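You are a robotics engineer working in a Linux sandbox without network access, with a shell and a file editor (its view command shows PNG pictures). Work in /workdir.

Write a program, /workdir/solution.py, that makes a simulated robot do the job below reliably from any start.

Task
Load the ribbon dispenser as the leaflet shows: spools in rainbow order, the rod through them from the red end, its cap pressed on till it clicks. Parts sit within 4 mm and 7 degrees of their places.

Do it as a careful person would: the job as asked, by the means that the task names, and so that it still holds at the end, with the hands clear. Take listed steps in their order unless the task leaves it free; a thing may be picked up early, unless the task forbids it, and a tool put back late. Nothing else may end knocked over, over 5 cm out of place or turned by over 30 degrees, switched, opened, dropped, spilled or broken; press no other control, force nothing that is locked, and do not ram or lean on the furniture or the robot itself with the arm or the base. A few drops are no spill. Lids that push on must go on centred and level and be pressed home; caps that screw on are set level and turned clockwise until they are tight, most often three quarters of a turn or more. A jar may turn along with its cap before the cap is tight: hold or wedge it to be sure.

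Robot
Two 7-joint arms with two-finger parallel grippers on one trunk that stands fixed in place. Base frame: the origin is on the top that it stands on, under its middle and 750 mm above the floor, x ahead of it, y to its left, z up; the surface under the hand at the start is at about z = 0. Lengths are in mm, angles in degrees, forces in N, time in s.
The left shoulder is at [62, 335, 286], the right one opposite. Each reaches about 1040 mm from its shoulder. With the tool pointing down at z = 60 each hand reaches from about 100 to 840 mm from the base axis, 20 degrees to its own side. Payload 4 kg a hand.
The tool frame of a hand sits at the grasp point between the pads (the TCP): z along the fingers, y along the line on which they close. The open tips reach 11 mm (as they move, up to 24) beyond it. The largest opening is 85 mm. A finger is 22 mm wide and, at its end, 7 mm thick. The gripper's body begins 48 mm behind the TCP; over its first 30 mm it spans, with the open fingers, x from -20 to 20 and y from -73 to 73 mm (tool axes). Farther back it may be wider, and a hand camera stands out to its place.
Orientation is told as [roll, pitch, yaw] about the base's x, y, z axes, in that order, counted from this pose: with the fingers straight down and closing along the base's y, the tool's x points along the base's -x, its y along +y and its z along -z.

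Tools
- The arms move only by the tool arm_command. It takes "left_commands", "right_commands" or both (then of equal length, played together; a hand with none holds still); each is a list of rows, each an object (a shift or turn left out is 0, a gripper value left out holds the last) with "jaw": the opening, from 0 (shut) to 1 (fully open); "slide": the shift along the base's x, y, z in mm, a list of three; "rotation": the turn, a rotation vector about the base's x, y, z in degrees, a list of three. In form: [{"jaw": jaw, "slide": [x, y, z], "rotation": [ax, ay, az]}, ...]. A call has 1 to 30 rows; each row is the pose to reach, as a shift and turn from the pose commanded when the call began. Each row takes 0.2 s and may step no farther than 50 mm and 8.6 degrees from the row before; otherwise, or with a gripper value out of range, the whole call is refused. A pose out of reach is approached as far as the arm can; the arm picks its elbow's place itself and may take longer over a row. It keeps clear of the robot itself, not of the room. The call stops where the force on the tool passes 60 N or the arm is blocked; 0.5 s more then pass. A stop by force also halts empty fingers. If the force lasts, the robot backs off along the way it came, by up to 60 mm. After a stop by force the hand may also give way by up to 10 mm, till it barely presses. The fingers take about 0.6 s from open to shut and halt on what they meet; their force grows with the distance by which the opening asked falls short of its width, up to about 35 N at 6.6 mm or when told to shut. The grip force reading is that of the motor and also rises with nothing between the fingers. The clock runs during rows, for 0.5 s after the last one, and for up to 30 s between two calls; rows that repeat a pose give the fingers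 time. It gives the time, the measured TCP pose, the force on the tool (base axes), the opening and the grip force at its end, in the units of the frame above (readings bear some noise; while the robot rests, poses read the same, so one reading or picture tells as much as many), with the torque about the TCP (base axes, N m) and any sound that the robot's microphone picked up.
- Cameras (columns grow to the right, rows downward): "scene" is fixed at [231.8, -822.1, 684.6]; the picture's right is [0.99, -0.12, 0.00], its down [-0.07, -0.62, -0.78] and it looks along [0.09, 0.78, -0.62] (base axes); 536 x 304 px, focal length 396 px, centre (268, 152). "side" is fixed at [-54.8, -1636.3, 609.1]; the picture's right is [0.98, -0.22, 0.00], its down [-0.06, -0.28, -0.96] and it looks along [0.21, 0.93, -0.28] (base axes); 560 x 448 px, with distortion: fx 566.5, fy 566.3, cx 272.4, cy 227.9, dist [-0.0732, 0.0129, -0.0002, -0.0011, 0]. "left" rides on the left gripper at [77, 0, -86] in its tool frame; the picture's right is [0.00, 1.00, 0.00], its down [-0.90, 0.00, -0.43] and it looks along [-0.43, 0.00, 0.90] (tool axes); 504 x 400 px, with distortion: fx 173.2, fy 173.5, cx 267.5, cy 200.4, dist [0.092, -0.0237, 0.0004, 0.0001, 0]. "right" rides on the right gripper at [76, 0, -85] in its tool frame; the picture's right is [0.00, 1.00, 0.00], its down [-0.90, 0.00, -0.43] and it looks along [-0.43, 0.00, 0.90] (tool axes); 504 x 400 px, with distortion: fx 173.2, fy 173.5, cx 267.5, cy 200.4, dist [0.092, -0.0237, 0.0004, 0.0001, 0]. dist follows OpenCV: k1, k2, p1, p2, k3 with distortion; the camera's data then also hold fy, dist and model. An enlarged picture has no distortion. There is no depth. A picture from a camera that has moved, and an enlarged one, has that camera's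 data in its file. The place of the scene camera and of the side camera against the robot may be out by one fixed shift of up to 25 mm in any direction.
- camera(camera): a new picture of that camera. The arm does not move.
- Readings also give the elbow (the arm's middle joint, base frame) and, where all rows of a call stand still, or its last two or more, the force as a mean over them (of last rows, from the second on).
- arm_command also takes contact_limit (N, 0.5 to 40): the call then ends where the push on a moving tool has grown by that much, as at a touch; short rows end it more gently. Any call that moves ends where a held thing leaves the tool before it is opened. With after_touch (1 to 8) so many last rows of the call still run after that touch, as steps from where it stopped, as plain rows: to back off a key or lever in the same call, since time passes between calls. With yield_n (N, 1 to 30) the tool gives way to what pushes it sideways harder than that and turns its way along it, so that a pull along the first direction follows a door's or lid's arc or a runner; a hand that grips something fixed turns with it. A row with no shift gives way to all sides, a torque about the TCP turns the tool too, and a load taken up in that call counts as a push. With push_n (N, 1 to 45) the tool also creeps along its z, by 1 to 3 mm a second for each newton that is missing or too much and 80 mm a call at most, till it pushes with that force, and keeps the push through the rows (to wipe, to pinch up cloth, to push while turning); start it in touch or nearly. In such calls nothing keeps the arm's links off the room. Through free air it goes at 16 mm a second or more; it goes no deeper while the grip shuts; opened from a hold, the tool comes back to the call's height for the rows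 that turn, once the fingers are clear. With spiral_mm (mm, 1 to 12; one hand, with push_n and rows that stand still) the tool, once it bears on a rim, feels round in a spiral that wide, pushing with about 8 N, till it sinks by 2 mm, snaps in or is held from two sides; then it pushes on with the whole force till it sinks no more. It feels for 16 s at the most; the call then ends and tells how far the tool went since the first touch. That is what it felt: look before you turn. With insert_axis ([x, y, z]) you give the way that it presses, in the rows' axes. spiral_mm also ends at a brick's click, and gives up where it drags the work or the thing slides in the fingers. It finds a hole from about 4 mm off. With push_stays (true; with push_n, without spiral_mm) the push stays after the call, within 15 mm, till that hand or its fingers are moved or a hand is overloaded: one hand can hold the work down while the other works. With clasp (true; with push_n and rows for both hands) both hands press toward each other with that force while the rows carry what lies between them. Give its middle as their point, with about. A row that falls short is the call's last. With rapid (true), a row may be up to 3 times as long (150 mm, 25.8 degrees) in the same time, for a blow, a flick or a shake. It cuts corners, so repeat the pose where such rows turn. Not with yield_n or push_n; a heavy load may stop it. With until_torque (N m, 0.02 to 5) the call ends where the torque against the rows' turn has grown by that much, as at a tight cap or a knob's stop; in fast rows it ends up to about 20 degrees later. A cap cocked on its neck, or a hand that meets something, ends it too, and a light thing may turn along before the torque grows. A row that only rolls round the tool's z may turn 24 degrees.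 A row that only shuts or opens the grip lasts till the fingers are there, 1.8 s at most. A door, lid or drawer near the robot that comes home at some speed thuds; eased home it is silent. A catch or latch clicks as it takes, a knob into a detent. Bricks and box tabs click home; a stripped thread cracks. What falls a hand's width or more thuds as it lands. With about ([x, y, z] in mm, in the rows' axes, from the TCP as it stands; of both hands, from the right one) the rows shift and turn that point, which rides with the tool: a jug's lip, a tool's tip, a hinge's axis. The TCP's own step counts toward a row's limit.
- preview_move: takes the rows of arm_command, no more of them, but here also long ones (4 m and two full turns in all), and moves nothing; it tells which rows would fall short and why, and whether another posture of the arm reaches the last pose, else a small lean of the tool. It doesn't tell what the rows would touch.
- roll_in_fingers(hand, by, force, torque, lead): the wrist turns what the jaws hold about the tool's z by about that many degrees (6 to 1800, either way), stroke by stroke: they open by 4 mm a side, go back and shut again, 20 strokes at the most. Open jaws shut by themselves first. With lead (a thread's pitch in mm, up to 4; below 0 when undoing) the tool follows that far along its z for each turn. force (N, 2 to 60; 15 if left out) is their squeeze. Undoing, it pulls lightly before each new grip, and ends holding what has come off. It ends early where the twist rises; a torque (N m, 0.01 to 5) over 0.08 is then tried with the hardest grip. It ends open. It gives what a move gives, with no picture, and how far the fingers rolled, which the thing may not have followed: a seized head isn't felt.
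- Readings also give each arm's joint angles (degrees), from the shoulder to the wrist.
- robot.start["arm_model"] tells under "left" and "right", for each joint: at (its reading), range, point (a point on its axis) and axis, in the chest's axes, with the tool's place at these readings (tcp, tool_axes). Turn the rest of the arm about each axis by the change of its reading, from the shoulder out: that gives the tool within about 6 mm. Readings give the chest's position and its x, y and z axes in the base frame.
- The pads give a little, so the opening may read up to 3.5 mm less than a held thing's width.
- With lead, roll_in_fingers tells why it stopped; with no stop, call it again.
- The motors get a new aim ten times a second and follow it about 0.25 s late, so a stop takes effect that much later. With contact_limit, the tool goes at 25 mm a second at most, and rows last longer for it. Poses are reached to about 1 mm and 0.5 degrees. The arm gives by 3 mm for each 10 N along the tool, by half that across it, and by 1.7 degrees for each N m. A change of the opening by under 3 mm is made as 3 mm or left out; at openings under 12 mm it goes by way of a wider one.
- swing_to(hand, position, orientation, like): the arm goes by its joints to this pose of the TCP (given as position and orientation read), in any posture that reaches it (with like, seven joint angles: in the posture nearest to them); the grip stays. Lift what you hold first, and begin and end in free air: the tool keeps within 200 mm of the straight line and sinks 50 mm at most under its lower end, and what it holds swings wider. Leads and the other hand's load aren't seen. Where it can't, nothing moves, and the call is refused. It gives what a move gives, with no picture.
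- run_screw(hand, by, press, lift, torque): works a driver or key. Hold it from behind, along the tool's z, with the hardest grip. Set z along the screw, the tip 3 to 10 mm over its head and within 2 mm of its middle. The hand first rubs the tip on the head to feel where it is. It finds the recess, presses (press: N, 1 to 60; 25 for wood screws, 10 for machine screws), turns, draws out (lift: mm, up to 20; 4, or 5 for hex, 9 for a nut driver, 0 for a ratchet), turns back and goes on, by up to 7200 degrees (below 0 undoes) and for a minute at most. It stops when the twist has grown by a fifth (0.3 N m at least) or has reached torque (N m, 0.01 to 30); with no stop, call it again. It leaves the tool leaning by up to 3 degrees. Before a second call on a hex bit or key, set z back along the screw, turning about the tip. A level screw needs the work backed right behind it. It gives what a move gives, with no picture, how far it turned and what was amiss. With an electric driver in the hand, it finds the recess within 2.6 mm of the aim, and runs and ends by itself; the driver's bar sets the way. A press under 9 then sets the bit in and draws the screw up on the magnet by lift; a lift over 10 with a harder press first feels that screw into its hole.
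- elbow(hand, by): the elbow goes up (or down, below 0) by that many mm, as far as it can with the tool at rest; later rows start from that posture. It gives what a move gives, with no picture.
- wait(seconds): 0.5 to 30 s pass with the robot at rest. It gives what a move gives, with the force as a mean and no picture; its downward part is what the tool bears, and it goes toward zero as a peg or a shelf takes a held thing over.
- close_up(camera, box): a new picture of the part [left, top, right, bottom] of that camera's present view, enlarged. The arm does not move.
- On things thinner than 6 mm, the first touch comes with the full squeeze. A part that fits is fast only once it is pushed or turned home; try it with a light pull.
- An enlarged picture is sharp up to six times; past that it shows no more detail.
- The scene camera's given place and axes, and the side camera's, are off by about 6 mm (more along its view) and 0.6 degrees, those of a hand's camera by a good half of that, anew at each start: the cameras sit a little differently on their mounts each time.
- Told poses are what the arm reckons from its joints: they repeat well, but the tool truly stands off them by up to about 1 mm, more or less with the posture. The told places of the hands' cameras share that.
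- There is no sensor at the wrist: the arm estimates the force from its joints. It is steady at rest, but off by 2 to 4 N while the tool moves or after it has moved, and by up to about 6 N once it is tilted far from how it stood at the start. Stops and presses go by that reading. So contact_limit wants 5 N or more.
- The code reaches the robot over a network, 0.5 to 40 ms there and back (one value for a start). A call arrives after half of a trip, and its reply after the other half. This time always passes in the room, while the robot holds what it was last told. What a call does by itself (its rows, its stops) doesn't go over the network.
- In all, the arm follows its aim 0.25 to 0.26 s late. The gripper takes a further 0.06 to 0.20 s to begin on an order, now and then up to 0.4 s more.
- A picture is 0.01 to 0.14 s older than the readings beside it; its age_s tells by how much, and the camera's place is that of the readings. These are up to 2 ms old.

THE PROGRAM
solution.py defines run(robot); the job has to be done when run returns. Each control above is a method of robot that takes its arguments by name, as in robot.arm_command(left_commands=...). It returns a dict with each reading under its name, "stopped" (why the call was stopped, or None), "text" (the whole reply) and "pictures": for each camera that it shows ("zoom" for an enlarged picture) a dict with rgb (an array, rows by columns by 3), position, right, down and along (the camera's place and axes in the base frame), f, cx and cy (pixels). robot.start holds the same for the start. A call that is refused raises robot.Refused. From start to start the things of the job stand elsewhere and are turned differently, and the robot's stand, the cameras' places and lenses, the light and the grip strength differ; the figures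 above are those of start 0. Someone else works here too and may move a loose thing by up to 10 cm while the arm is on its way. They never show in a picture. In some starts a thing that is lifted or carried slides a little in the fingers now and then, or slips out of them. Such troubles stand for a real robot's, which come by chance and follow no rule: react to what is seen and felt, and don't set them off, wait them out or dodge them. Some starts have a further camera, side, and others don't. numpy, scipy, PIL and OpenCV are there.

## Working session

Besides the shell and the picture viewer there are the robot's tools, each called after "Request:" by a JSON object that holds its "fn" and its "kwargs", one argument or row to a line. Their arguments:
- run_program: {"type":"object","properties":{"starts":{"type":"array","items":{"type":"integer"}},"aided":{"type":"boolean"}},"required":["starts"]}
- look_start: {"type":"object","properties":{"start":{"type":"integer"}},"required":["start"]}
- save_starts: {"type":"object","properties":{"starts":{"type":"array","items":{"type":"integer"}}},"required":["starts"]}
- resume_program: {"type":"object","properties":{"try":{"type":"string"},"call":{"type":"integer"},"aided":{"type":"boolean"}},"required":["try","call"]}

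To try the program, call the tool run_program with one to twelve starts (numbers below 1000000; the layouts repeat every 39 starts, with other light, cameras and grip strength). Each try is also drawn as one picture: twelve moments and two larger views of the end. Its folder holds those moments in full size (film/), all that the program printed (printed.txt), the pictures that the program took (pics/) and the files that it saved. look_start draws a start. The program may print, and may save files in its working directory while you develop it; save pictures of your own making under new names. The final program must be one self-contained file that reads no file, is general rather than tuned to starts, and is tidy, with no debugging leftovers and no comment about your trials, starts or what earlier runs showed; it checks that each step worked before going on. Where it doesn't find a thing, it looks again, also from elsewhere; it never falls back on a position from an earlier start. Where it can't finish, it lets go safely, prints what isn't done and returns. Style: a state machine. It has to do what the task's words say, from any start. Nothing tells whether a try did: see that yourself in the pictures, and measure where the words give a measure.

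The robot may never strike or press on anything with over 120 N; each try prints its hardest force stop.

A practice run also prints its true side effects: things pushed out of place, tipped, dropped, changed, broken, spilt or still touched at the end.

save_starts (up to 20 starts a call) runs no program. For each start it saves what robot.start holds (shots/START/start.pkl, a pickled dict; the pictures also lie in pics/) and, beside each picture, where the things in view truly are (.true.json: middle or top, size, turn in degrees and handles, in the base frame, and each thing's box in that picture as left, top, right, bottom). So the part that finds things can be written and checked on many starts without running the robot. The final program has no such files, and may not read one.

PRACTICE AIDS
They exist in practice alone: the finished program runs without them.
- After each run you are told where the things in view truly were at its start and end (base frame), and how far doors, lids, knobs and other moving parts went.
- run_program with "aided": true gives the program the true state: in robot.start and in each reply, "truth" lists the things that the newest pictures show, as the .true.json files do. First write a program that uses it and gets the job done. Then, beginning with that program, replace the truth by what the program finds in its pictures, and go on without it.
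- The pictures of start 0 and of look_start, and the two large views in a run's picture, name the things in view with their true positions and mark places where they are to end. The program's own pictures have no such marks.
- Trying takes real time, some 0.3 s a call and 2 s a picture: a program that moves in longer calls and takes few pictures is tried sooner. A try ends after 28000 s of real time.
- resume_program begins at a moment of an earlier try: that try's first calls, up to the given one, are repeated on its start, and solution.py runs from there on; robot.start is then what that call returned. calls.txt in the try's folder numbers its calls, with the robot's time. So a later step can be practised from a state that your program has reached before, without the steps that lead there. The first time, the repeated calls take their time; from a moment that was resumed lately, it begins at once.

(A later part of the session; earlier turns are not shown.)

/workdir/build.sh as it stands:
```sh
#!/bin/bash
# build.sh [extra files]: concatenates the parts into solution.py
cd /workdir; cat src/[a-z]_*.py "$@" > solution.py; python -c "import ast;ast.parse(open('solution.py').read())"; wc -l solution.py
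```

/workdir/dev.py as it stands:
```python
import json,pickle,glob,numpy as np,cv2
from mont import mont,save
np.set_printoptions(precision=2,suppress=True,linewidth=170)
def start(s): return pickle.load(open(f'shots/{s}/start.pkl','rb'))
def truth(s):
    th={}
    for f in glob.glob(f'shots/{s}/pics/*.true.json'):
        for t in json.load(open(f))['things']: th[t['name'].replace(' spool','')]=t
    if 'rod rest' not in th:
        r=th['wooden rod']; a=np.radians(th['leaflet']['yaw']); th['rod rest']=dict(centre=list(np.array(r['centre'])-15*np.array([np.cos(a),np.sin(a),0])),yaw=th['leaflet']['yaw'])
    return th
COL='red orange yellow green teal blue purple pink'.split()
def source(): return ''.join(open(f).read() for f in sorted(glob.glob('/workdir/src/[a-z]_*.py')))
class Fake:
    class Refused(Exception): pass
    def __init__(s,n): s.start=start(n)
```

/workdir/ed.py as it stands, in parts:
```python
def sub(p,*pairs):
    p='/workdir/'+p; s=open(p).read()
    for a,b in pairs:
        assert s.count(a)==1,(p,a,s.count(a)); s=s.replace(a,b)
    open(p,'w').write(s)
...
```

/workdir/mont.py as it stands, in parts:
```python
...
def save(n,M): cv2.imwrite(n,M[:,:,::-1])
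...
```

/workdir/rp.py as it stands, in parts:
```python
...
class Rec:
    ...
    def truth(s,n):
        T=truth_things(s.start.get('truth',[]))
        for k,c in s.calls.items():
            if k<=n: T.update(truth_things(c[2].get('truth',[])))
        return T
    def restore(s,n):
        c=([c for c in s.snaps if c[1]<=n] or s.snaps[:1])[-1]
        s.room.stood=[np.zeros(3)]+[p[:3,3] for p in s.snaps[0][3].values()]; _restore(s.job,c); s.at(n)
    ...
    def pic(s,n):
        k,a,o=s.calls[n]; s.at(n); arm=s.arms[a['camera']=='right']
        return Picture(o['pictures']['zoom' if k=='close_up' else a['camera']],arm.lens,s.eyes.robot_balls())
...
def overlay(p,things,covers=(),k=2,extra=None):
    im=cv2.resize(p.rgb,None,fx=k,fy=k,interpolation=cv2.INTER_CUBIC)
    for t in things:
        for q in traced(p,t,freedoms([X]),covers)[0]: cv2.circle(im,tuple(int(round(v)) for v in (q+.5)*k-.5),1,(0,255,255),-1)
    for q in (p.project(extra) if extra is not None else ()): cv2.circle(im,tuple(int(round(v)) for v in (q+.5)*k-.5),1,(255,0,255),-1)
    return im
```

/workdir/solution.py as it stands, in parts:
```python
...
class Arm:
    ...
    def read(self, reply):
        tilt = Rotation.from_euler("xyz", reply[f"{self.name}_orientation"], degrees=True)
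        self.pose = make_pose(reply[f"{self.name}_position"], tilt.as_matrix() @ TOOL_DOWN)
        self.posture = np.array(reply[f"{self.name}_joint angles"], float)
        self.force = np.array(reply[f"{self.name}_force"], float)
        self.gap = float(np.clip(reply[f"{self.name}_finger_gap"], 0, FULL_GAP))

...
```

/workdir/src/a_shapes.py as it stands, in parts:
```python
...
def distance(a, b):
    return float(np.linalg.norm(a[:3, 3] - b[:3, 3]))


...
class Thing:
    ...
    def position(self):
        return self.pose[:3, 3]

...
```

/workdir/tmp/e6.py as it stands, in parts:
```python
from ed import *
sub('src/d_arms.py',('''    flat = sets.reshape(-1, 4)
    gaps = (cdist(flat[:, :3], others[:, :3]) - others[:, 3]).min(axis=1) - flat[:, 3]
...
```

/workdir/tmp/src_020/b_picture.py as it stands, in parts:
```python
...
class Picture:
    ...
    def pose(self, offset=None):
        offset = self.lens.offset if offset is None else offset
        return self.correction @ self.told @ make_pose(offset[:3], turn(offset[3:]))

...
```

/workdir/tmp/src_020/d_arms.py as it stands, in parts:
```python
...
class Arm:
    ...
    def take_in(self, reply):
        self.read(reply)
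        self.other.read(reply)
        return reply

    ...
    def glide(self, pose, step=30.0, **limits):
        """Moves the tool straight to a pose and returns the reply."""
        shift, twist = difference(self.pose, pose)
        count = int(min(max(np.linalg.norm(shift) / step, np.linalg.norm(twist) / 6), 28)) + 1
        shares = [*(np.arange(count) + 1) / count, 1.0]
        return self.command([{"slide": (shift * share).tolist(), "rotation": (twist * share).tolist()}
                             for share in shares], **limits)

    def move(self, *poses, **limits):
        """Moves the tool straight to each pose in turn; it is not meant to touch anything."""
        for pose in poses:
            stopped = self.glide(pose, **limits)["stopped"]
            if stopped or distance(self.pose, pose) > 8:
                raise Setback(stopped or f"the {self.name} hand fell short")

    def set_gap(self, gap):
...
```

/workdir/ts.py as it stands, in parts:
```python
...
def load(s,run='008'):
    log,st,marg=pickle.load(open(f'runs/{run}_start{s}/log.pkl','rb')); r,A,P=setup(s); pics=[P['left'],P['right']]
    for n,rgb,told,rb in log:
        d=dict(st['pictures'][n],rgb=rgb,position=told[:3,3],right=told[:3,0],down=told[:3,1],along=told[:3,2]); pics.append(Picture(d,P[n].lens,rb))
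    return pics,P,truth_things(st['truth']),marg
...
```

View /workdir/runs/023_start106/film.png

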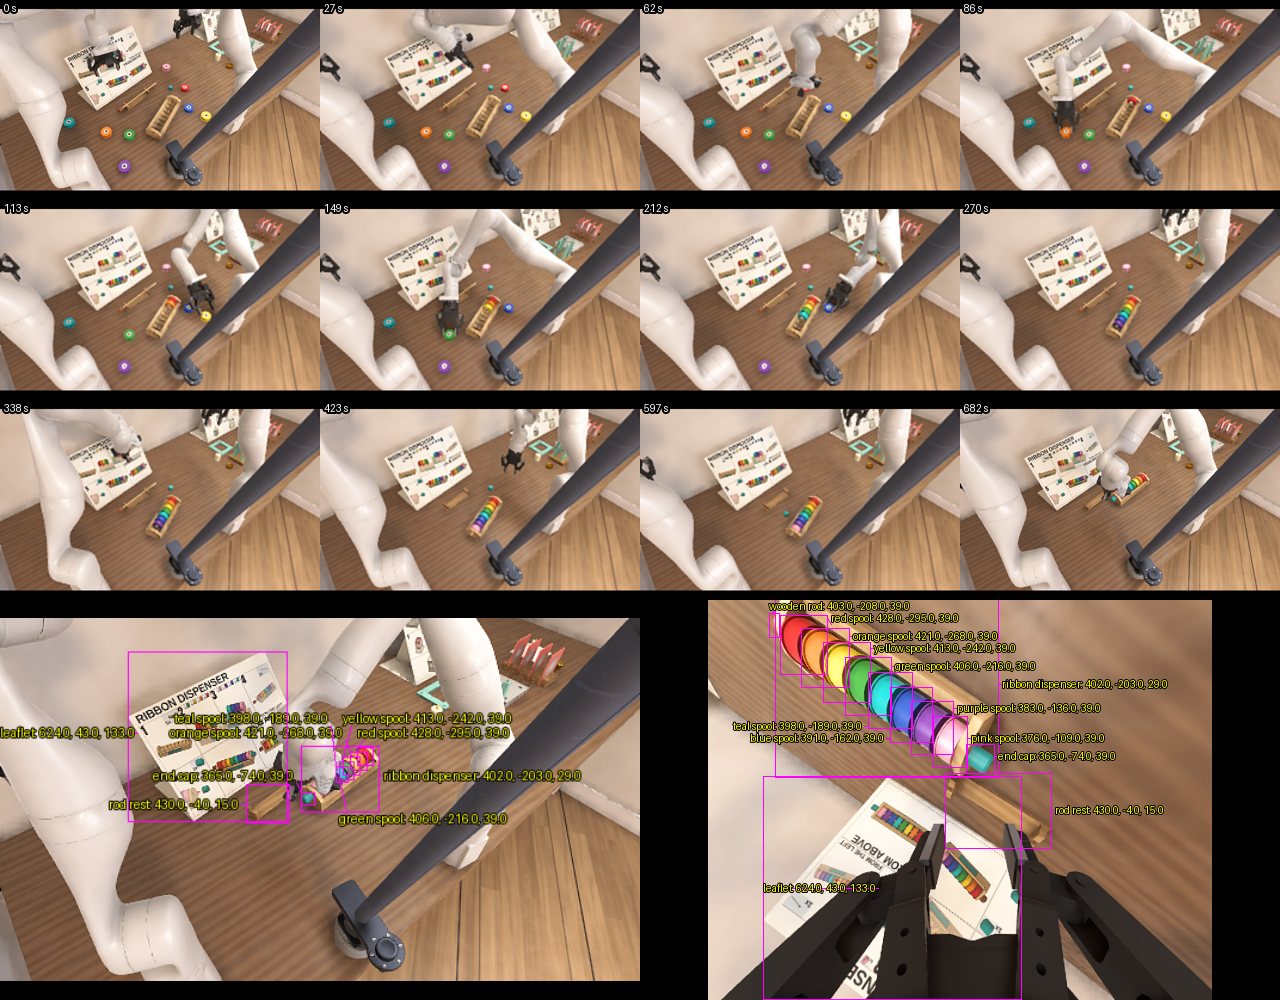

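```bash
cd /workdir && for r in 106 108 109 110; do echo "== $r"; grep -B5 -E "SETBACK" runs/023_start$r/log.txt | grep -v "look  |" | cut -c1-175 | head -24; done
```

```text
== 106
 292.7 #157   refer ('dispenser', 0.84, 132) [-1.1  2.8 -2. ]
 292.7 #157   hold [('pink', 0.79, 115), ('pink', 0.79, 115)] [-3.1 -0.4  2.3] 0.8
 292.7 #157 STATE seat pink
 292.7 #157 STATE set_down pink
 298.5 #158    ! swing_to stopped (left hand): the held thing left the tool; the commanded pose  ['heard: thud'] [array([-0.4, -0.3, -3.1]), array([-0.2,  2. ,  2.4])]
 298.5 #158 SETBACK stopped (left hand): the held thing left the tool; the commanded pose is now the measured one
--
 460.8 #252   grip 23.6
 461.8 #253 STATE press cap
 461.8 #254   look dis:1.5 | lost [] votes 18.4 leaf
 461.8 #254   refer ('dispenser', 0.68, 111) [-0.1  0.3  0.1]
 464.1 #257   refer ('dispenser', 0.87, 49) [-1.1 -0.3  0. ]
 464.1 #257 SETBACK the part cannot be made out in the fingers
--
 529.8 #290   reach right 30.7 [324.   64.6  93.4] [-2.6 -0.  -9.7] dq 0
 530.8 #292   look cap:1.0 dis:2.4 | lost [] votes 19.4 leaf
 535.6 #296   grip 23.9
 536.9 #297 STATE brace cap
 541.4 #299   reach right 19.1 [151.2  69.7 119.9] [ 3.4 -0.9 -9.3] dq 0
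 541.4 #299 SETBACK the arms are in each other's way
== 108
 343.3 #178   look dis:2.0 | lost [] votes 2.9 leaf
 343.3 #179   refer ('dispenser', 0.88, 160) [-0.7  0.6 -0.4]
 343.3 #179   hold [('rod', 0.73, 166), ('rod', 0.72, 166)] [ 3.  -0.5 -0.3] 0.2
 345.5 #182   refer ('dispenser', 0.87, 157) [-0.7  0.5 -0.6]
 345.5 #182   hold [('rod', 0.64, 104), ('rod', 0.73, 104)] [-5.9 -0.3  2.1] 0.7
 345.5 #182 SETBACK the rod has shifted in the fingers
== 109
 180.2 #94 STATE fetch teal
 187.9 #96   reach right 8.2 [251.7  86.5  89.5] [-6.9  1.8 -7. ] dq 1
 189.0 #98   look cap:0.5 pur:1.6 tea:1.2 | lost [] votes 2.2 leaf
 194.0 #101   grip 0.0
 194.0 #101   LOSE teal [('teal', 0.98, 96), ('purple', 0.93, 119), ('cap', 0.93, 28)]
 194.0 #101 SETBACK the fingers closed to 0 mm
--
 247.9 #129   look blu:1.1 cap:2.0 dis:1.1 pur:4.8 rod:3.1 | lost [] votes 2.5 leaf
 252.7 #132   grip 49.9
 254.1 #133 STATE seat blue
 254.1 #133 REFUSED swing_to it found no way there; nothing moved
 255.9 #134    ! swing_to stopped (right hand): the held thing left the tool; the commanded pose [] [array([-2.3, -1.4,  0.2]), array([-1.1, -0.5,  1. ])]
 255.9 #134 SETBACK stopped (right hand): the held thing left the tool; the commanded pose is now the measured one
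--
 307.2 #159   reach right 7.2 [239.7 199.6  86.6] [-2.2  8.4 -5. ] dq 3
 308.4 #161   look pur:1.2 | lost [] votes 2.5 leaf
 313.0 #164   grip 49.5
 314.3 #165 STATE seat purple
 317.6 #166    ! swing_to stopped (right hand): the held thing left the tool; the commanded pose ['heard: thud'] [array([ 0. , -1.6,  0.1]), array([-0.3, -1.4,  1. ])]
 317.6 #166 SETBACK stopped (right hand): the held thing left the tool; the commanded pose is now the measured one
== 110
 120.7 #64   home? orange True ('orange', 0.92, 43) [-1.8 -0.6 -1.7]
 120.7 #64 STATE fetch yellow
 132.8 #68   reach left 5.9 [ 397.7 -547.9   87.8] [-0.  -8.7 -5. ] dq 1
 134.9 #70   look yel:0.5 | lost [] votes 1.8 leaf
 136.0 #71   glide off [ 2.5 -1.5 11.1] [-0.4 -0.5  0.2]
 136.0 #71 SETBACK the left hand fell short
```

```bash
cd /workdir && ./build.sh >/dev/null; sed -n '/#64 STATE fetch yellow/,/#84/p' runs/023_start110/log.txt | cut -c1-150 | head -14; sed -n '/#253 STATE press/,$p' runs/023_start106/log.txt | grep -E "STATE|SETB|hold|reach" | cut -c1-130 | head -40; cat > tmp/q.py <<'E'
from rp import *
from PIL import Image
R=Rec('023_start110')
for n in (68,70,71,72,73,74,75,76): 
    k,a,o=R.calls[n]
    if 'left_position' in o: print(n,k,np.round(o['left_position']),np.round(o['left_joint angles']),[l[:230] for l in o['text'].split('\n') if 'short' in l or 'reach' in l])
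R=Rec('023_start109')
for n in (95,98,100,101,103,104): print(n,R.truth(n)['teal'].position.round())
R=Rec('023_start106'); R.restore(253); p=R.pic(257); arm=[a for a in R.arms if a.load][0]
a=overlay(p,[arm.carried],k=1); b=p.rgb
print(arm.name,arm.load.pose.round(2)[:3,2:].T, (np.linalg.inv(arm.pose)@R.truth(257)['cap'].pose).round(2)[:3,2:].T)
Image.fromarray(np.hstack([a,b])).save('tmp/m.png')
E
./py tmp/q.py
```

```text
 120.7 #64 STATE fetch yellow
 132.8 #68   reach left 5.9 [ 397.7 -547.9   87.8] [-0.  -8.7 -5. ] dq 1
 134.9 #70   look yel:0.5 | lost [] votes 1.8 leaf
 136.0 #71   glide off [ 2.5 -1.5 11.1] [-0.4 -0.5  0.2]
 136.0 #71 SETBACK the left hand fell short
 136.0 #71 STATE recover yellow
 138.7 #73   glide off [ 0.1 -0.5 -2.3] [ 0.1  0.  -0. ]
 140.6 #74   glide off [-0.5  0.4  1.3] [ 0.1 -0.1 -0. ]
 140.6 #74 STATE fetch yellow
 142.5 #75   reach left 5.9 [ 398.9 -549.7   87.5] [ 0.  -8.7 -5. ] dq 3
 143.8 #77   look yel:0.9 | lost [] votes 1.8 leaf
 145.0 #78   glide off [-1.1  0.9 -1.5] [-0.1  0.1 -0.1]
 147.1 #79   glide off [ 1.2 -0.2  1.7] [-0.2  0.   0. ]
 148.9 #80   grip 49.6
 461.8 #253 STATE press cap
 464.1 #257 SETBACK the part cannot be made out in the fingers
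 464.1 #257 STATE recover cap
 470.1 #263 STATE search cap
 483.9 #267   reach left 0.7 [220.8   9.7 216.9] [-3.1  3.1 -9. ] dq 0
 483.9 #268 STATE fetch cap
 495.2 #271   reach right 43.7 [152.8 117.4  95. ] [-6.1 -3.6 -7.1] dq 0
 502.4 #278 STATE brace cap
 502.4 #278 STATE set_down cap
 514.4 #282   reach right 6.0 [297.6  64.4  92.6] [ 7.  -0.  -7.1] dq 1
 514.4 #283   hold [('cap', 0.65, 96), ('cap', 0.62, 98)] [-0.8  0.1  0.1] 3.2
 521.1 #288 STATE fetch cap
 529.8 #290   reach right 30.7 [324.   64.6  93.4] [-2.6 -0.  -9.7] dq 0
 536.9 #297 STATE brace cap
 541.4 #299   reach right 19.1 [151.2  69.7 119.9] [ 3.4 -0.9 -9.3] dq 0
 541.4 #299 SETBACK the arms are in each other's way
 541.4 #299 STATE untangle cap
 541.4 #299 STATE recover cap
 552.3 #303 STATE set_down cap
 557.4 #304   reach right 0.4 [324.1   0.6  93.9] [-2.6 -0.  -9.7] dq 3
 557.4 #305   hold [('cap', 0.68, 101), ('cap', 0.66, 101)] [-0.4  0.6 -0.1] 0.7
 564.1 #310 STATE relocate cap
 601.6 #313   reach left 20.9 [244.7 -76.2  88.4] [ -0.   0. -10.] dq 0
 620.0 #327 STATE fetch cap
 625.1 #329   reach left 19.7 [324.   -0.9  92.7] [-2.6 -0.  -9.7] dq 1
 632.5 #336 STATE brace cap
 637.2 #337   reach left 5.3 [353.5 -36.4 120.3] [ 0.7 -2.5 -9.7] dq 2
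 639.8 #338   reach right 2.1 [ 440.  -343.7  120.6] [-1.3  4.9 -8.6] dq 1
 646.5 #344 STATE press cap
 651.0 #350   hold [('cap', 0.81, 101), ('cap', 0.8, 101)] [ 0.9  0.6 -0.2] 0.2
 667.9 #362 STATE inspect None
 676.9 #365   reach right -6.6 [ 427.7 -226.8  162.7] [-4.7  1.6 -8.7] dq 1
 676.9 #366 STATE inspect None
 682.2 #367   reach right -6.8 [335.6 -35.4 153.1] [ 4.7 -1.6 -8.7] dq 1
 682.2 #368 STATE finish None
68 swing_to [ 398. -548.   88.] [ 61.  78.  -1.  37. -71.  26.  85.] []
71 arm_command [ 401. -551.   68.] [ 60.  81.  -2.  35. -71.  25.  87.] []
72 arm_command [ 398. -548.   58.] [ 60.  81.  -2.  35. -72.  25.  88.] []
73 arm_command [ 399. -549.   80.] [ 61.  79.  -1.  36. -70.  26.  85.] []
74 arm_command [ 398. -548.  124.] [ 61.  75.   1.  37. -68.  28.  80.] []
75 swing_to [ 399. -550.   88.] [ 61.  78.  -2.  36. -69.  26.  84.] []
76 arm_command [ 398. -550.   87.] [ 61.  78.  -2.  36. -69.  26.  84.] []
95 [242.  89.  11.]
98 [242.  89.  11.]
100 [213.  16.  11.]
101 [213.  16.  11.]
103 [213.  16.  11.]
104 [213.  16.  11.]
right [[ 0.9  0.  -0.5]
 [-7.5  0.  15.2]] [[-0.5  0.3 -0.8]
 [36.7 -2.1 17.6]]
```

View /workdir/tmp/m.png

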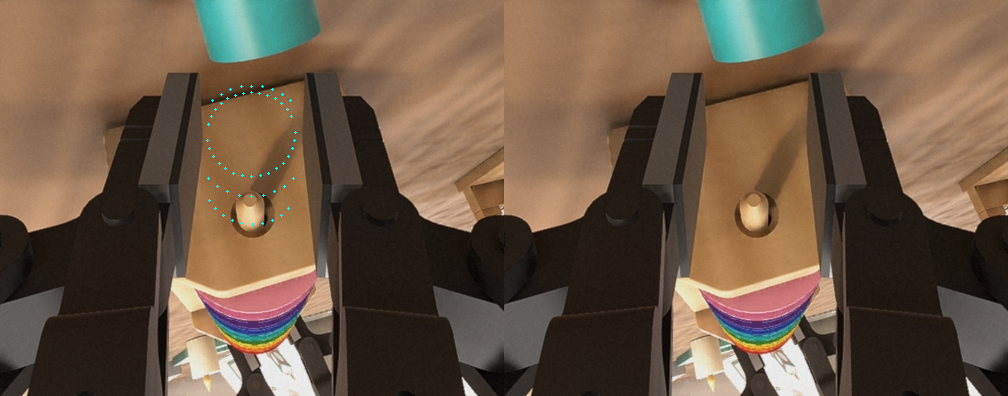

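```bash
cd /workdir && cat > tmp/e.py <<'E'
from ed import *
sub('src/d_arms.py',('''            stopped = self.glide(pose, **limits)["stopped"]
            if stopped or''','''            stopped = self.glide(pose, **limits)["stopped"]
            if not stopped and distance(self.pose, pose) > 3:
                self.take_in(self.robot.wait(seconds=1))
            if stopped or'''))
E
./py tmp/e.py; cat src/b_picture.py src/c_finding.py
```

```text
# ------------------------------------------------------------------ pictures

# A colour is told by its chroma (log red/green, log blue/green): the hue, how far
# the hue may stray, the least and greatest strength, and the least brightness.
Colour = namedtuple("Colour", "hue spread weakest strongest darkest")
COLOURS = {"red": Colour(-9, 11, 0.72, 9, -0.9), "orange": Colour(-58, 11, 0.65, 9, 0.1),
           "yellow": Colour(-86, 13, 0.25, 9, -0.1), "green": Colour(-128, 24, 0.35, 9, -1.2),
           "teal": Colour(182, 22, 0.35, 9, -1.2), "blue": Colour(112, 28, 0.28, 9, -1.2),
           "purple": Colour(50, 20, 0.4, 9, -1.2), "pink": Colour(18, 19, 0.12, 0.72, -0.3)}
TABLE_CHROMA = np.array([0.29, -0.28])


class Lens:
    """What is learnt about one camera: its colour cast and how it sits off its told pose."""

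    def __init__(self):
        self.cast, self.table_brightness, self.offset = np.zeros(2), 5.0, np.zeros(6)


def camera_pose(data):
    axes = np.column_stack([data["right"], data["down"], data["along"]])
    return make_pose(data["position"], Rotation.from_matrix(axes).as_matrix())


class Picture:
    """One picture with its camera's geometry and the robot's balls at that moment."""

    def __init__(self, data, lens, robot_balls):
        self.rgb, self.lens, self.robot_balls = np.asarray(data["rgb"]), lens, robot_balls
        self.size = np.array(self.rgb.shape[1::-1])
        self.focal = np.array([data["f"], data.get("fy", data["f"])], float)
        self.centre = np.array([data["cx"], data["cy"]], float)
        self.bend = np.array(data.get("dist", np.zeros(5)), float)
        self.told, self.correction = camera_pose(data), np.eye(4)

    def pose(self, offset=None):
        offset = self.lens.offset if offset is None else offset
        return self.correction @ self.told @ make_pose(offset[:3], turn(offset[3:]))

    @property
    def eye(self):
        return self.pose()[:3, 3]

    def project(self, points, offset=None):
        """Pixels of points; those behind the camera or far out of view go off the picture."""
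        seen = local(self.pose(offset), points)
        x, y = (seen[..., i] / np.maximum(seen[..., 2], 1e-6) for i in (0, 1))
        square = np.minimum(x * x + y * y, 3.5)
        k1, k2, p1, p2, k3 = self.bend
        gain = 1 + square * (k1 + square * (k2 + square * k3))
        x, y = np.clip(x, -9, 9), np.clip(y, -9, 9)
        bent = np.stack([x * gain + 2 * p1 * x * y + p2 * (square + 2 * x * x),
                         y * gain + 2 * p2 * x * y + p1 * (square + 2 * y * y)], axis=-1)
        return np.where(seen[..., 2:] > 1, bent * self.focal + self.centre - 0.5, -1e4)

    def rays(self, pixels):
        bent = (np.atleast_2d(pixels) + 0.5 - self.centre) / self.focal
        flat = cv2.undistortPoints(bent[:, None], np.eye(3), self.bend)[:, 0]
        return unit(np.column_stack([flat, np.ones(len(flat))])) @ self.pose()[:3, :3].T

    def on_level(self, pixels, height):
        rays = self.rays(pixels)
        return self.eye + rays * (height - self.eye[2]) / np.minimum(rays[:, 2:], -1e-3)

    def scale(self, point):
        """Pixels per mm at a point."""
        return self.focal[0] / max(local(self.pose(), point)[2], 30.0)

    @cached_property
    def robot_range(self):
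        """For every fourth pixel, how far away the robot is, where it is in view."""
        columns, rows = np.meshgrid(*(np.arange(1.5, n + 2, 4) for n in self.size))
        rays = self.rays(np.column_stack([columns.ravel(), rows.ravel()])).astype(np.float32)
        centres, radii = self.robot_balls[:, :3] - self.eye, self.robot_balls[:, 3]
        away = np.linalg.norm(centres, axis=1)
        apart = away > radii + 25
        along = rays @ centres[apart].T.astype(np.float32)
        hit = along > np.sqrt(away[apart] ** 2 - (radii[apart] + 1.5) ** 2)
        ranges = np.where(hit, along, 1e6).min(axis=1).reshape(rows.shape)
        return cv2.erode(ranges.astype(np.float32), np.ones((3, 3)))

    def in_frame(self, pixels, border=2):
        return np.all((pixels >= border) & (pixels < self.size - 1 - border), axis=-1)

    def shows(self, points, things=(), skin=0.4):
        """Which points lie in view, covered neither by the robot nor by the things."""
        pixels = self.project(points)
        seen = self.in_frame(pixels)
        cells = (pixels[seen] // 4).astype(int)
        seen[seen] = (self.robot_range[cells[:, 1], cells[:, 0]]
                      > np.linalg.norm(points[seen] - self.eye, axis=1))
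        for thing in things:
            seen[seen] = ~thing.hides(self.eye, points[seen], skin)
        return seen

    @cached_property
    def logs(self):
        return np.log(cv2.GaussianBlur(self.rgb.astype(np.float32), (0, 0), 0.7) + 8)

    @cached_property
    def tones(self):
        """Per pixel: the two chroma values, and the brightness against the table's."""
        chroma = self.logs[..., ::2] - self.logs[..., 1:2] - self.lens.cast
        brightness = self.logs.max(axis=2) - self.lens.table_brightness
        return np.dstack([chroma, brightness]).astype(np.float32)

    @cached_property
    def shades(self):
        """The picture in which edges are measured."""
        return np.sqrt(cv2.GaussianBlur(self.rgb.astype(np.float32), (0, 0), 0.7) + 8)

    @cached_property
    def edge_field(self):
        """Per pixel, the direction of the edge as a doubled angle, scaled by its clarity."""
        gx, gy = (cv2.Sobel(self.shades, cv2.CV_32F, *order) / 8 for order in ((1, 0), (0, 1)))
        xx, yy, xy = (gx * gx).sum(axis=2), (gy * gy).sum(axis=2), (gx * gy).sum(axis=2)
        return np.dstack([xx - yy, 2 * xy]) / (xx + yy + 0.3 ** 2)[..., None]

    def sample(self, image, points):
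        return lookup(image, self.project(points))

    def balance(self):
        """Learns the lens's colour cast from the table in front of the robot."""
        spots = lattice(range(100, 600, 10), range(-450, 450, 10), (0,))
        logs = self.sample(self.logs, spots[self.shows(spots)])
        chroma = logs[:, ::2] - logs[:, 1:2]
        wood = np.linalg.norm(chroma - TABLE_CHROMA, axis=1) < 0.2
        if wood.sum() > 50:
            self.lens.cast = np.median(chroma[wood], axis=0) - TABLE_CHROMA
            self.lens.table_brightness = np.median(logs[wood].max(axis=1))


def lookup(image, pixels):
    """The image's values at pixels of any array shape, interpolated."""
    flat = np.asarray(pixels, np.float32).reshape(-1, 2)
    padded = np.zeros((len(flat) // 512 + 1, 512, 2), np.float32)
    padded.reshape(-1, 2)[:len(flat)] = flat
    values = cv2.remap(image, padded, None, cv2.INTER_LINEAR, borderMode=cv2.BORDER_REPLICATE)
    return values.reshape(-1, *image.shape[2:])[:len(flat)].reshape(
        pixels.shape[:-1] + image.shape[2:])


def hue_and_strength(tones):
    return (np.degrees(np.arctan2(tones[..., 1], tones[..., 0])),
            np.hypot(tones[..., 0], tones[..., 1]))


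def has_colour(tones, name, shaded=False, glare=False):
    """Which tones have a colour; shade shifts its hue a little, and glare pales it."""
    colour = COLOURS["teal" if name == "cap" else name]
    hue, strength = hue_and_strength(tones)
    weakest = colour.weakest * np.where(glare & (tones[..., 2] > 0.3), 0.55, 1)
    match = ((np.abs((hue - colour.hue + 180) % 360 - 180) < colour.spread * (1.3 if shaded else 1))
             & (strength > weakest) & (strength < colour.strongest))
    return match & (shaded | (tones[..., 2] > colour.darkest))


def washed_out(tones):
    return (hue_and_strength(tones)[1] < 0.22) & (tones[..., 2] > 0.25)


def is_wood(tones):
    hue, strength = hue_and_strength(tones)
    return (hue > -68) & (hue < -28) & (strength > 0.29) & (tones[..., 2] > -1.0)


# ----------------------------------------------------------- fitting outlines

Fit = namedtuple("Fit", "pose quality count")


def moved_by(pose, twist):
    """The pose shifted and turned about its origin by a twist in base axes."""
    return make_pose(pose[:3, 3] + twist[:3], turn(twist[3:]) @ pose[:3, :3])


def freedoms(shifts=(), turns=()):
    """The twists by which a fit may vary a pose; their sizes are the expected errors."""
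    return np.array([[*v, 0, 0, 0] for v in shifts] + [[0, 0, 0, *v] for v in turns], float)


def traced(picture, thing, twists, covers):
    """The thing's visible outline: pixels, edge normals and pixel motion per twist."""
    outline = thing.shape.outline(local(thing.pose, picture.eye))
    points, tangents = placed(thing.pose, outline[:, :3]), outline[:, 3:] @ thing.pose[:3, :3].T
    if covers is None:
        seen = picture.in_frame(picture.project(points)) & ~thing.hides(picture.eye, points)
    else:
        seen = picture.shows(points, [thing, *covers])
    points, tangents = points[seen], tangents[seen]
    pixels = picture.project(points)
    normals = unit(picture.project(points + 0.1 * tangents) - pixels)[:, ::-1] * (-1, 1)
    speeds = twists[:, None, :3] + np.cross(np.radians(twists[:, None, 3:]), points - thing.position)
    return pixels, normals, (picture.project(points + 0.01 * speeds) - pixels) / 0.01


def alignment(field, pixels, normals):
    """How clearly an edge with the given normal runs through each pixel, from -1 to 1."""
    (nx, ny), found = normals.T, lookup(field, pixels)
    return found[..., 0] * (nx * nx - ny * ny) + found[..., 1] * 2 * nx * ny


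def best_twist(pictures, traces, freedom_count):
    """Searches, from coarse to fine, for the mix of twists that lays the outline on edges."""
    rng = np.random.default_rng(0)
    mixes = rng.uniform(-1, 1, (1200, freedom_count))
    mixes[0] = 0
    for spread in (0.14, 0.07, 0.035, 0.02):
        scores = np.zeros(len(mixes))
        for picture, (pixels, normals, motion) in zip(pictures, traces):
            if len(pixels):
                few = slice(None, None, len(pixels) // 200 + 1)
                blur = max(0.6, 0.6 * spread * np.linalg.norm(motion, axis=2).mean(axis=1).max())
                field = cv2.GaussianBlur(picture.edge_field, (0, 0), blur)
                moved = pixels[few] + np.tensordot(mixes, motion[:, few], 1)
                scores += alignment(field, moved, normals[few]).mean(axis=1) * len(pixels)
        best = mixes[np.argsort(-scores)[:20]]
        mixes = np.vstack([best, np.repeat(best, 20, 0) + rng.normal(0, spread, (400, freedom_count))])
    return best[0]


def edge_offsets(picture, pixels, normals, reach):
    """How far along each normal the nearest clear edge lies, and how clear it is."""
    steps = np.linspace(-2 * reach, 2 * reach, 33)
    line = pixels[:, None] + steps[:, None] * normals[:, None]
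    profile = sum(lookup(picture.shades, line + k * normals[:, None, ::-1] * (-1, 1))
                  for k in (-1, 0, 1)) / 3
    slope = np.linalg.norm(np.gradient(profile, steps, axis=1), axis=2)
    slope = cv2.GaussianBlur(slope, (7, 1), 0.5 / (steps[1] - steps[0]))
    before, at, after = slope[:, :-2], slope[:, 1:-1], slope[:, 2:]
    clarity = np.where((at >= before) & (at > after), at ** 2 / (at ** 2 + 0.25 ** 2), 0)
    best = np.arange(len(pixels)), (clarity * np.sqrt(at)
                                    * np.exp(-(steps[1:-1] / reach) ** 2)).argmax(axis=1)
    vertex = (after - before)[best] / np.maximum(2 * (2 * at - before - after)[best], 1e-6)
    return steps[1:-1][best[1]] + np.clip(vertex, -1, 1) * (steps[1] - steps[0]), clarity[best]


def fit_outline(pictures, name, pose, twists, covers=(), search=True):
    """Fits a thing's outline to the pictures' edges.

    Covers are the things that may hide it; None means that it is in the camera's own
    fingers. The quality tells how much of the outline lies along clear edges.
    """
    thing, total = Thing(name, pose), np.zeros(len(twists))
    if search:
        traces = [traced(picture, thing, twists, covers) for picture in pictures]
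        total = best_twist(pictures, traces, len(twists))
    for width in (1.6, 1.2, 0.9, 0.7, 0.7):
        thing.pose = moved_by(pose, total @ twists)
        rows, misses, weights, matches = [], [], [], []
        for picture in pictures:
            pixels, normals, motion = traced(picture, thing, twists, covers)
            if len(pixels):
                reach = width * max(1.4, picture.scale(thing.position) * 0.8)
                offsets, clarity = edge_offsets(picture, pixels, normals, reach)
                rows.append((motion * normals).sum(axis=2).T / reach)
                misses.append(offsets / reach)
                weights.append(clarity)
                found = pixels + offsets.clip(-reach, reach)[:, None] * normals
                matches.append(alignment(picture.edge_field, found, normals))
        if sum(map(len, rows)) < 15:
            return Fit(pose, 0.0, 0)
        rows, misses, weights = np.vstack(rows), np.concatenate(misses), np.concatenate(weights)
        step = np.zeros(len(twists))
        for _ in range(4):
            trust = weights / (1 + ((misses - rows @ step) / 0.5) ** 2) ** 2
            step = np.linalg.solve((rows.T * trust) @ rows + np.eye(len(step)),
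                                   (rows.T * trust) @ misses - total)
        total = total + step
    return Fit(moved_by(pose, total @ twists), float(np.concatenate(matches).mean()), len(misses))


# ------------------------------------------------------------- finding things

# Patterns are patches (x from, x to, y from, y to, weight) in a thing's own frame.
PATTERNS = {
    "dispenser": [(-120, 120, -40, 40, 0.2), (-120, 120, -40, -26, 0.15), (-120, 120, 26, 40, 0.15),
                  (-120, 120, -62, -46, -0.15), (-120, 120, 46, 62, -0.15),
                  (-148, -128, -40, 40, -0.1), (128, 148, -40, 40, -0.1)],
    "rod": [(15, 195, -4, 4, 0.4), (195, 266, -4, 4, 0.3), (15, 195, -36, -8, -0.15),
            (15, 195, 8, 36, -0.15), (200, 266, -20, -8, -0.1), (200, 266, 8, 20, -0.1),
            (-12, 10, -10, 10, -0.12), (272, 292, -5, 5, -0.08)]}
SEARCH_STEP = 4.0
SEARCH_AREA = grid((-200, -660), (312, 300), SEARCH_STEP)


def best_places(name, image, count=3):
    """The upright poses, with their scores, at which a thing's pattern fits a top view best."""
    step, spots = SEARCH_STEP, SEARCH_AREA
    radius = int(np.abs(PATTERNS[name]).max() * 1.08 / step)
    across = (np.indices((2 * radius + 1,) * 2).transpose(1, 2, 0) - radius) * step
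    yaws, scores = np.arange(0, 180 if name == "dispenser" else 360, 3), []
    for yaw in yaws:
        x, y = np.moveaxis(across @ turn(yaw * Z)[:2, :2], 2, 0)
        kernel = np.zeros(x.shape, np.float32)
        for x0, x1, y0, y1, weight in PATTERNS[name]:
            patch = ((np.minimum(x - x0, x1 - x) / step + 0.5).clip(0, 1)
                     * (np.minimum(y - y0, y1 - y) / step + 0.5).clip(0, 1))
            kernel += weight * patch / patch.sum()
        scores.append(cv2.filter2D(image, -1, kernel, borderType=cv2.BORDER_CONSTANT))
    best, turned, places = np.max(scores, axis=0), np.argmax(scores, axis=0), []
    for _ in range(count):
        cell = np.unravel_index(best.argmax(), best.shape)
        places.append((best[cell], make_pose(spots[cell], turn(yaws[turned[cell]] * Z))))
        best[np.linalg.norm(spots - spots[cell], axis=2) < 50] = -1
    return places


def pale_wood_view(pictures, height, covers):
    """A top view of how much paler and yellower than the table each spot at that height is."""
    spots = SEARCH_AREA + height * Z
    total, weights = np.zeros((2, *spots.shape[:2]), np.float32)
    for picture in pictures:
        seen = picture.shows(spots.reshape(-1, 3), covers).reshape(total.shape)
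        tones = picture.sample(picture.tones, spots[seen])
        wood = is_wood(tones) & ~has_colour(tones, "orange")
        pale = 0.6 * tones[:, 2] - 6 * (tones[:, 0] + tones[:, 1])
        pale = np.where(wood, pale - np.median(pale[wood]) if wood.any() else 0, 0)
        weight = np.linalg.norm(spots[seen] - picture.eye, axis=1) ** -4
        total[seen] += weight * 1e10 * pale.clip(-0.4, 1.2)
        weights[seen] += weight * 1e10
    return total / np.maximum(weights, 0.01)


def parallax(pictures, point, covers):
    """The widest angle between two of the lines along which the pictures show a point."""
    lines = [picture.eye - point for picture in pictures
             if picture.shows(point[None], covers)[0] and picture.scale(point) > 0.3]
    return max((angle(a, b) for a, b in product(lines, lines)), default=0)


def radius_of(name):
    return CAP_RADIUS if name == "cap" else SPOOL_RADIUS


def on_table(thing):
    """Whether a spool or the cap stands on the table on one of its faces."""
    return abs(thing.axis[2]) > 0.99 and thing.position[2] < 16


def blobs(picture, name):
    """The middles of the patches in a thing's colour that are about as big as it on the table."""
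    white, found = washed_out(picture.tones) & (name in ("pink", "yellow")), []
    for glare in (False, True):
        mask = has_colour(picture.tones, name, glare=glare) | (white & glare)
        mask = cv2.morphologyEx(mask.astype(np.uint8), cv2.MORPH_OPEN, np.ones((2, 2)))
        _, _, stats, middles = cv2.connectedComponentsWithStats(mask)
        for area, middle in zip(stats[1:, cv2.CC_STAT_AREA], middles[1:] - 0.5):
            point = picture.on_level(middle, 17)[0]
            full = np.pi * (radius_of(name) * picture.scale(point)) ** 2
            if (max(0.15 * full, 10) < area < 5 * full and picture.shows(point[None])[0]
                    and all(np.linalg.norm(middle - other) > 2 for _, other in found)):
                found.append((abs(np.log(area / full)), middle))
    return [middle for _, middle in sorted(found, key=lambda patch: patch[0])[:8]]


def paint_of(picture, thing, covers):
    """The tones of a spool's or the cap's painted spots; None if few of them are in view."""
    points = placed(thing.pose, thing.shape.paint)
    facing = (unit(picture.eye - points) * (thing.shape.facing @ thing.pose[:3, :3].T)).sum(axis=1)
    points = points[facing > 0.3]
    seen = picture.shows(points, [cover for cover in covers if cover.name != "rod"], skin=-2.5)
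    enough = seen.sum() >= max(15, 0.2 * len(points))
    return picture.sample(picture.tones, points[seen]) if enough else None


def colour_share(picture, thing, covers, glare=False):
    """The share of a spool or of the cap that shows its colour; None if little is in view.

    It tends to a half where glare washes the colour out altogether.
    """
    tones = paint_of(picture, thing, covers)
    if tones is None:
        return None
    match = has_colour(tones, thing.name, shaded=True, glare=glare)
    return (match.sum() + 4) / ((match | ~washed_out(tones)).sum() + 8)


def miscoloured(picture, thing, covers):
    """Whether a spool on the table shows another's colour; pink may be a pale red."""
    tones = paint_of(picture, thing, covers)
    return thing.name != "cap" and tones is not None and on_table(thing) and any(
        has_colour(tones, name, glare=True).mean() > 0.25
        for name in RAINBOW if name not in (thing.name, "pink"))


def stands_out(picture, name, fit, covers):
    """Whether a spool or the cap shows its colour, and a ring round it does not.

    A pale colour counts only within a clear outline.
    """
    thing = Thing(name, fit.pose)
    ring = placed(aimed(thing.position, picture.eye - thing.position),
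                  circle(radius_of(name) + 12, 0, 24))
    around = has_colour(picture.sample(picture.tones, ring), name).mean()
    return (colour_share(picture, thing, covers, fit.quality > 0.68) or 0) > 0.6 and around < 0.2


def resting_poses(picture, name, pixel, heights=()):
    """How a spool or the cap at a pixel may lie: poses, with the freedoms of their fits.

    The first is the way it was laid out; at the given heights it may lie in any way.
    """
    def at(height):
        return picture.on_level(pixel, height)[0]

    half, ways = (CAP_HALF, 2) if name == "cap" else (SPOOL_HALF, 1)
    slide = [9 * X, 9 * Y]
    poses = [(aimed(at(half), up), freedoms(slide)) for up in (Z, -Z)[:ways]]
    poses += [(aimed(at(radius_of(name)), axis), freedoms(slide, [18 * Z]))
              for axis in circle(1, 0, 12)[:6 * ways]]
    if name == "cap":
        poses += [(aimed(at(BEVEL_HEIGHT), axis), freedoms(slide, [25 * Z])) for axis in circle(1, -1, 8)]
    for height, axis in product(heights, [Z, *circle(1, 0, 8)[:4 * ways], *circle(1, 1, 6)]):
        pose = aimed(at(height), axis)
        poses.append((pose, freedoms(9 * np.eye(3), 24 * pose[:3, :2].T)))
    return poses


def label_evidence(pictures, pose, covers):
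    """Above zero if the dispenser's label is seen where this pose has it, below if opposite.

    The label, teal with white letters, lacks the redness of the wood.
    """
    evidence = 0.0
    for picture, side in product(pictures, (-1, 1)):
        points = placed(pose, lattice(range(-44, 45, 4), (side * SIDE_OUTSIDE,), (12, 17, 22)))
        facing = unit(picture.eye - points.mean(axis=0)) @ pose[:3, 1] * side
        seen = picture.shows(points, covers)
        if facing * picture.scale(points.mean(axis=0)) > 0.15 and seen.sum() > 25:
            share = (picture.sample(picture.tones, points[seen])[:, 0] < 0.1).mean()
            evidence -= side * seen.mean() * (1.0 if share > 0.6 else -0.4 if share < 0.1 else 0.0)
    return evidence
```

```bash
cd /workdir && ./build.sh && cat > tmp/unused.py <<'E'
import ast,re,collections
s=open('solution.py').read(); t=ast.parse(s); words=collections.Counter(re.findall(r'[A-Za-z_]\w*',s))
names=set()
for n in ast.walk(t):
    if isinstance(n,(ast.FunctionDef,ast.ClassDef)): names.add(n.name)
    if isinstance(n,ast.Name) and isinstance(n.ctx,ast.Store): names.add(n.id)
    if isinstance(n,ast.Attribute) and isinstance(n.ctx,ast.Store): names.add(n.attr)
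    if isinstance(n,ast.alias): names.add(n.asname or n.name)
print('once:',[n for n in names if words[n]==1])
for f in ast.walk(t):
    if isinstance(f,ast.FunctionDef):
        loads={n.id for n in ast.walk(f) if isinstance(n,ast.Name) and isinstance(n.ctx,ast.Load)}
        st={n.id for n in ast.walk(f) if isinstance(n,ast.Name) and isinstance(n.ctx,ast.Store)}|{a.arg for a in f.args.args}
        u=[x for x in st-loads if x not in('self','_')]
        if u: print(f.name,u)
print(collections.Counter(min(len(l)//5*5,120) for l in s.split('\n') if len(l)>99))
E
./py tmp/unused.py; grep -n "offset" src/b_picture.py src/f_eyes.py | grep -E "project|pose\(" ; awk 'length>105{print FILENAME": "FNR": "$0}' src/*.py
```

```text
2517 solution.py
once: []
seek_dispenser ['_picture']
Counter({100: 49, 105: 14, 110: 1})
src/b_picture.py:36:    def pose(self, offset=None):
src/b_picture.py:38:        return self.correction @ self.told @ make_pose(offset[:3], turn(offset[3:]))
src/b_picture.py:44:    def project(self, points, offset=None):
src/b_picture.py:46:        seen = local(self.pose(offset), points)
src/f_eyes.py:260:            poses = told @ make_pose(offsets[:, :3], turn(offsets[:, 3:]))
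src/a_shapes.py: 164:               marks=[hoop(radius, z, count) for z in (-11, 11) for radius, count in ((11, 32), (6.5, 16))],
src/c_finding.py: 141:         poses += [(aimed(at(BEVEL_HEIGHT), axis), freedoms(slide, [25 * Z])) for axis in circle(1, -1, 8)]
src/e_planner.py: 337:         return [placed_balls(thing.pose, space) for thing in self.room.others() if thing.name == "dispenser"]
src/f_eyes.py: 389:             if knob_in_view < 0.85 or picture.scale(thing.position) < 0.7 or "dispenser" not in self.confirmed:
src/g_tactics.py: 59:         return [[round_grasp(name, tilt, side, 10, 4, 0, -1) for tilt in (45, 75, 120) for side in (1, -1)]]
src/g_tactics.py: 214:         gaps = self.room.gaps(np.pad(spots + 20 * Z, ((0, 0), (0, 1)))[:, None], self.room.others(), MAST)
src/h_job.py: 64:         return tool_for(arm.pose, arm.load, shifted(home, (left if name == "cap" else -left) * home[:3, 2]))
src/h_job.py: 76:                     self.eyes.look_from(self.eyes.views([arm], spot, sight_lines((0, 20, 35)), (360, 300)))
src/h_job.py: 116:             views += dearer(self.eyes.views(self.arms, face, lines, (240, 320), self.room.others()), side)
src/h_job.py: 401:             heard += str(arm.glide(shifted(arm.pose, push * inward), step=2, contact_limit=35).get("heard"))
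```

```bash
cd /workdir && awk 'length>100{print substr(FILENAME,5,1) FNR": "$0}' src/*.py | sed 's/: \+/: /'
```

```text
a164: marks=[hoop(radius, z, count) for z in (-11, 11) for radius, count in ((11, 32), (6.5, 16))],
a175: [(12, -5, 1, 0), (12, 3, 1, 0), (5, 12.5, 0, 1), (9, -12.5, 0, -1)], [hoop(4.2, -12.5, 24)])
b193: speeds = twists[:, None, :3] + np.cross(np.radians(twists[:, None, 3:]), points - thing.position)
b218: mixes = np.vstack([best, np.repeat(best, 20, 0) + rng.normal(0, spread, (400, freedom_count))])
c141: poses += [(aimed(at(BEVEL_HEIGHT), axis), freedoms(slide, [25 * Z])) for axis in circle(1, -1, 8)]
d83: postures = postures + np.degrees(effect @ np.linalg.solve(square, miss[..., None]))[..., 0]
d179: return self.command([{"slide": (shift * share).tolist(), "rotation": (twist * share).tolist()}
e35: self.things.update({part: Thing(part, pose @ seat) for part, seat in self.fitted.items()})
e50: threaded = tip[0] > max(-END_OUTSIDE, knob[0]) and np.hypot(tip[1], tip[2] - HOLE_HEIGHT) < 9
e100: gaps = [(centres[..., 2] - radii).min(axis=1), self.unknown_gaps(centres, radii).min(axis=1),
e133: return sorted(options, key=lambda option: option.cost + travel(option.arm.posture, option.posture))
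e146: twist = Rotation.from_matrix(b[:, :3, :3] @ a[:, :3, :3].swapaxes(1, 2)).as_rotvec(degrees=True)
e221: own = np.linalg.norm(upper[:, :, None, :3] - hand[:, None, :, :3], axis=3) - hand[:, None, :, 3]
e256: """Infinite where the arm is too near to something; at either end it may stay as near."""
e296: """Swings along one line of a path, in parts where the tool would stray or the arm refuses."""
e337: return [placed_balls(thing.pose, space) for thing in self.room.others() if thing.name == "dispenser"]
e342: self.make_way(arm, np.vstack([arm.other.body()[0] + (0, 0, 0, 60), *self.shared_space()]))
f91: changes = [np.linalg.norm(difference(picture.told, camera), axis=1) for picture in self.album]
f139: views = self.views(self.arms, spot[None] + 30 * Z, sight_lines((0, 20, 40)), (300, 240, 380),
f214: slots = self.room.things["dispenser"].pose @ np.array([HOMES[spool] for spool in RAINBOW])
f283: """Fits an arm's load close to where it should be, and with more slack in case it has slid."""
f284: close, loose = (fit_outline(pictures, arm.load.name, arm.carried.pose, twists(slack), covers)
f302: return len(points) >= 12 and has_colour(picture.sample(picture.tones, points), name).mean() > 0.5
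f322: freedoms(3 * np.eye(3), [0.3 * X, 0.3 * Y, 0.7 * Z]), self.covers("dispenser"))
f352: self.in_good_view(picture, Thing(name, best.pose), covers) for picture in self.album):
f373: freedoms([12 * slack * along, 6 * slack * across], [2 * slack * Z]), covers)
f389: if knob_in_view < 0.85 or picture.scale(thing.position) < 0.7 or "dispenser" not in self.confirmed:
f427: fits.append(self.fit_rod(self.album, aimed(pose[:3, 3] + knob * Z, axis, Z), 1.8))
g59: return [[round_grasp(name, tilt, side, 10, 4, 0, -1) for tilt in (45, 75, 120) for side in (1, -1)]]
g63: for tilt, side, past_middle, sense in product(range(0, 91, 30), (1, -1), (9.3, 4), senses)],
g75: return np.vstack([fingers[fingers[:, 3] < 15], hand_filling(min(width_of(load) + wider, FULL_GAP))])
g107: own, other = (np.linalg.norm(pose[:2, 3] - side.chain.shoulder[:2]) for side in (arm, arm.other))
g133: for way in ways for tool, cost in holds(way.load, pose, 35 if name == "rod" else 10)]
g134: return self.planner.options(arm, routes, jaws(ways[0].load, OPEN_BY), self.room.others(name))
g214: gaps = self.room.gaps(np.pad(spots + 20 * Z, ((0, 0), (0, 1)))[:, None], self.room.others(), MAST)
g241: """The cost of doing these steps with the dispenser at a site; infinite if one can't be done."""
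g259: spots, yaws = lattice(range(150, 601, 25), range(-300, 301, 25), (0,)), np.arange(-90, 91, 15)
g297: if all(distance(site, other) + 3 * angle(site[:3, 0], other[:3, 0]) > 60 for other in tried):
h50: return [name for name in ("dispenser", *STEPS) if not self.room.knows(name) and name != held]
h64: return tool_for(arm.pose, arm.load, shifted(home, (left if name == "cap" else -left) * home[:3, 2]))
h76: self.eyes.look_from(self.eyes.views([arm], spot, sight_lines((0, 20, 35)), (360, 300)))
h116: views += dearer(self.eyes.views(self.arms, face, lines, (240, 320), self.room.others()), side)
h127: _, picture = self.eyes.look_from(looking_along(views, tops.mean(axis=0), self.dispenser[:3, 1]))
h166: witness = "dispenser" if name not in self.eyes.confirmed and self.room.lodged(name) else name
h201: arm.move(shifted(arm.pose, 25 * upward(arm.pose)), shifted(arm.pose, HOVER * upward(arm.pose)))
h325: views = self.eyes.views([arm.other], points, sight_lines((0, 20, 40, 55), 12), (220, 290))
h336: self.eyes.measure_held_rod(arm, [self.eyes.refer(self.eyes.close_up(arm.other, points, 45))])
h401: heard += str(arm.glide(shifted(arm.pose, push * inward), step=2, contact_limit=35).get("heard"))
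h439: """Takes the arms apart and looks round, which may show ground to be free that was unseen."""
```

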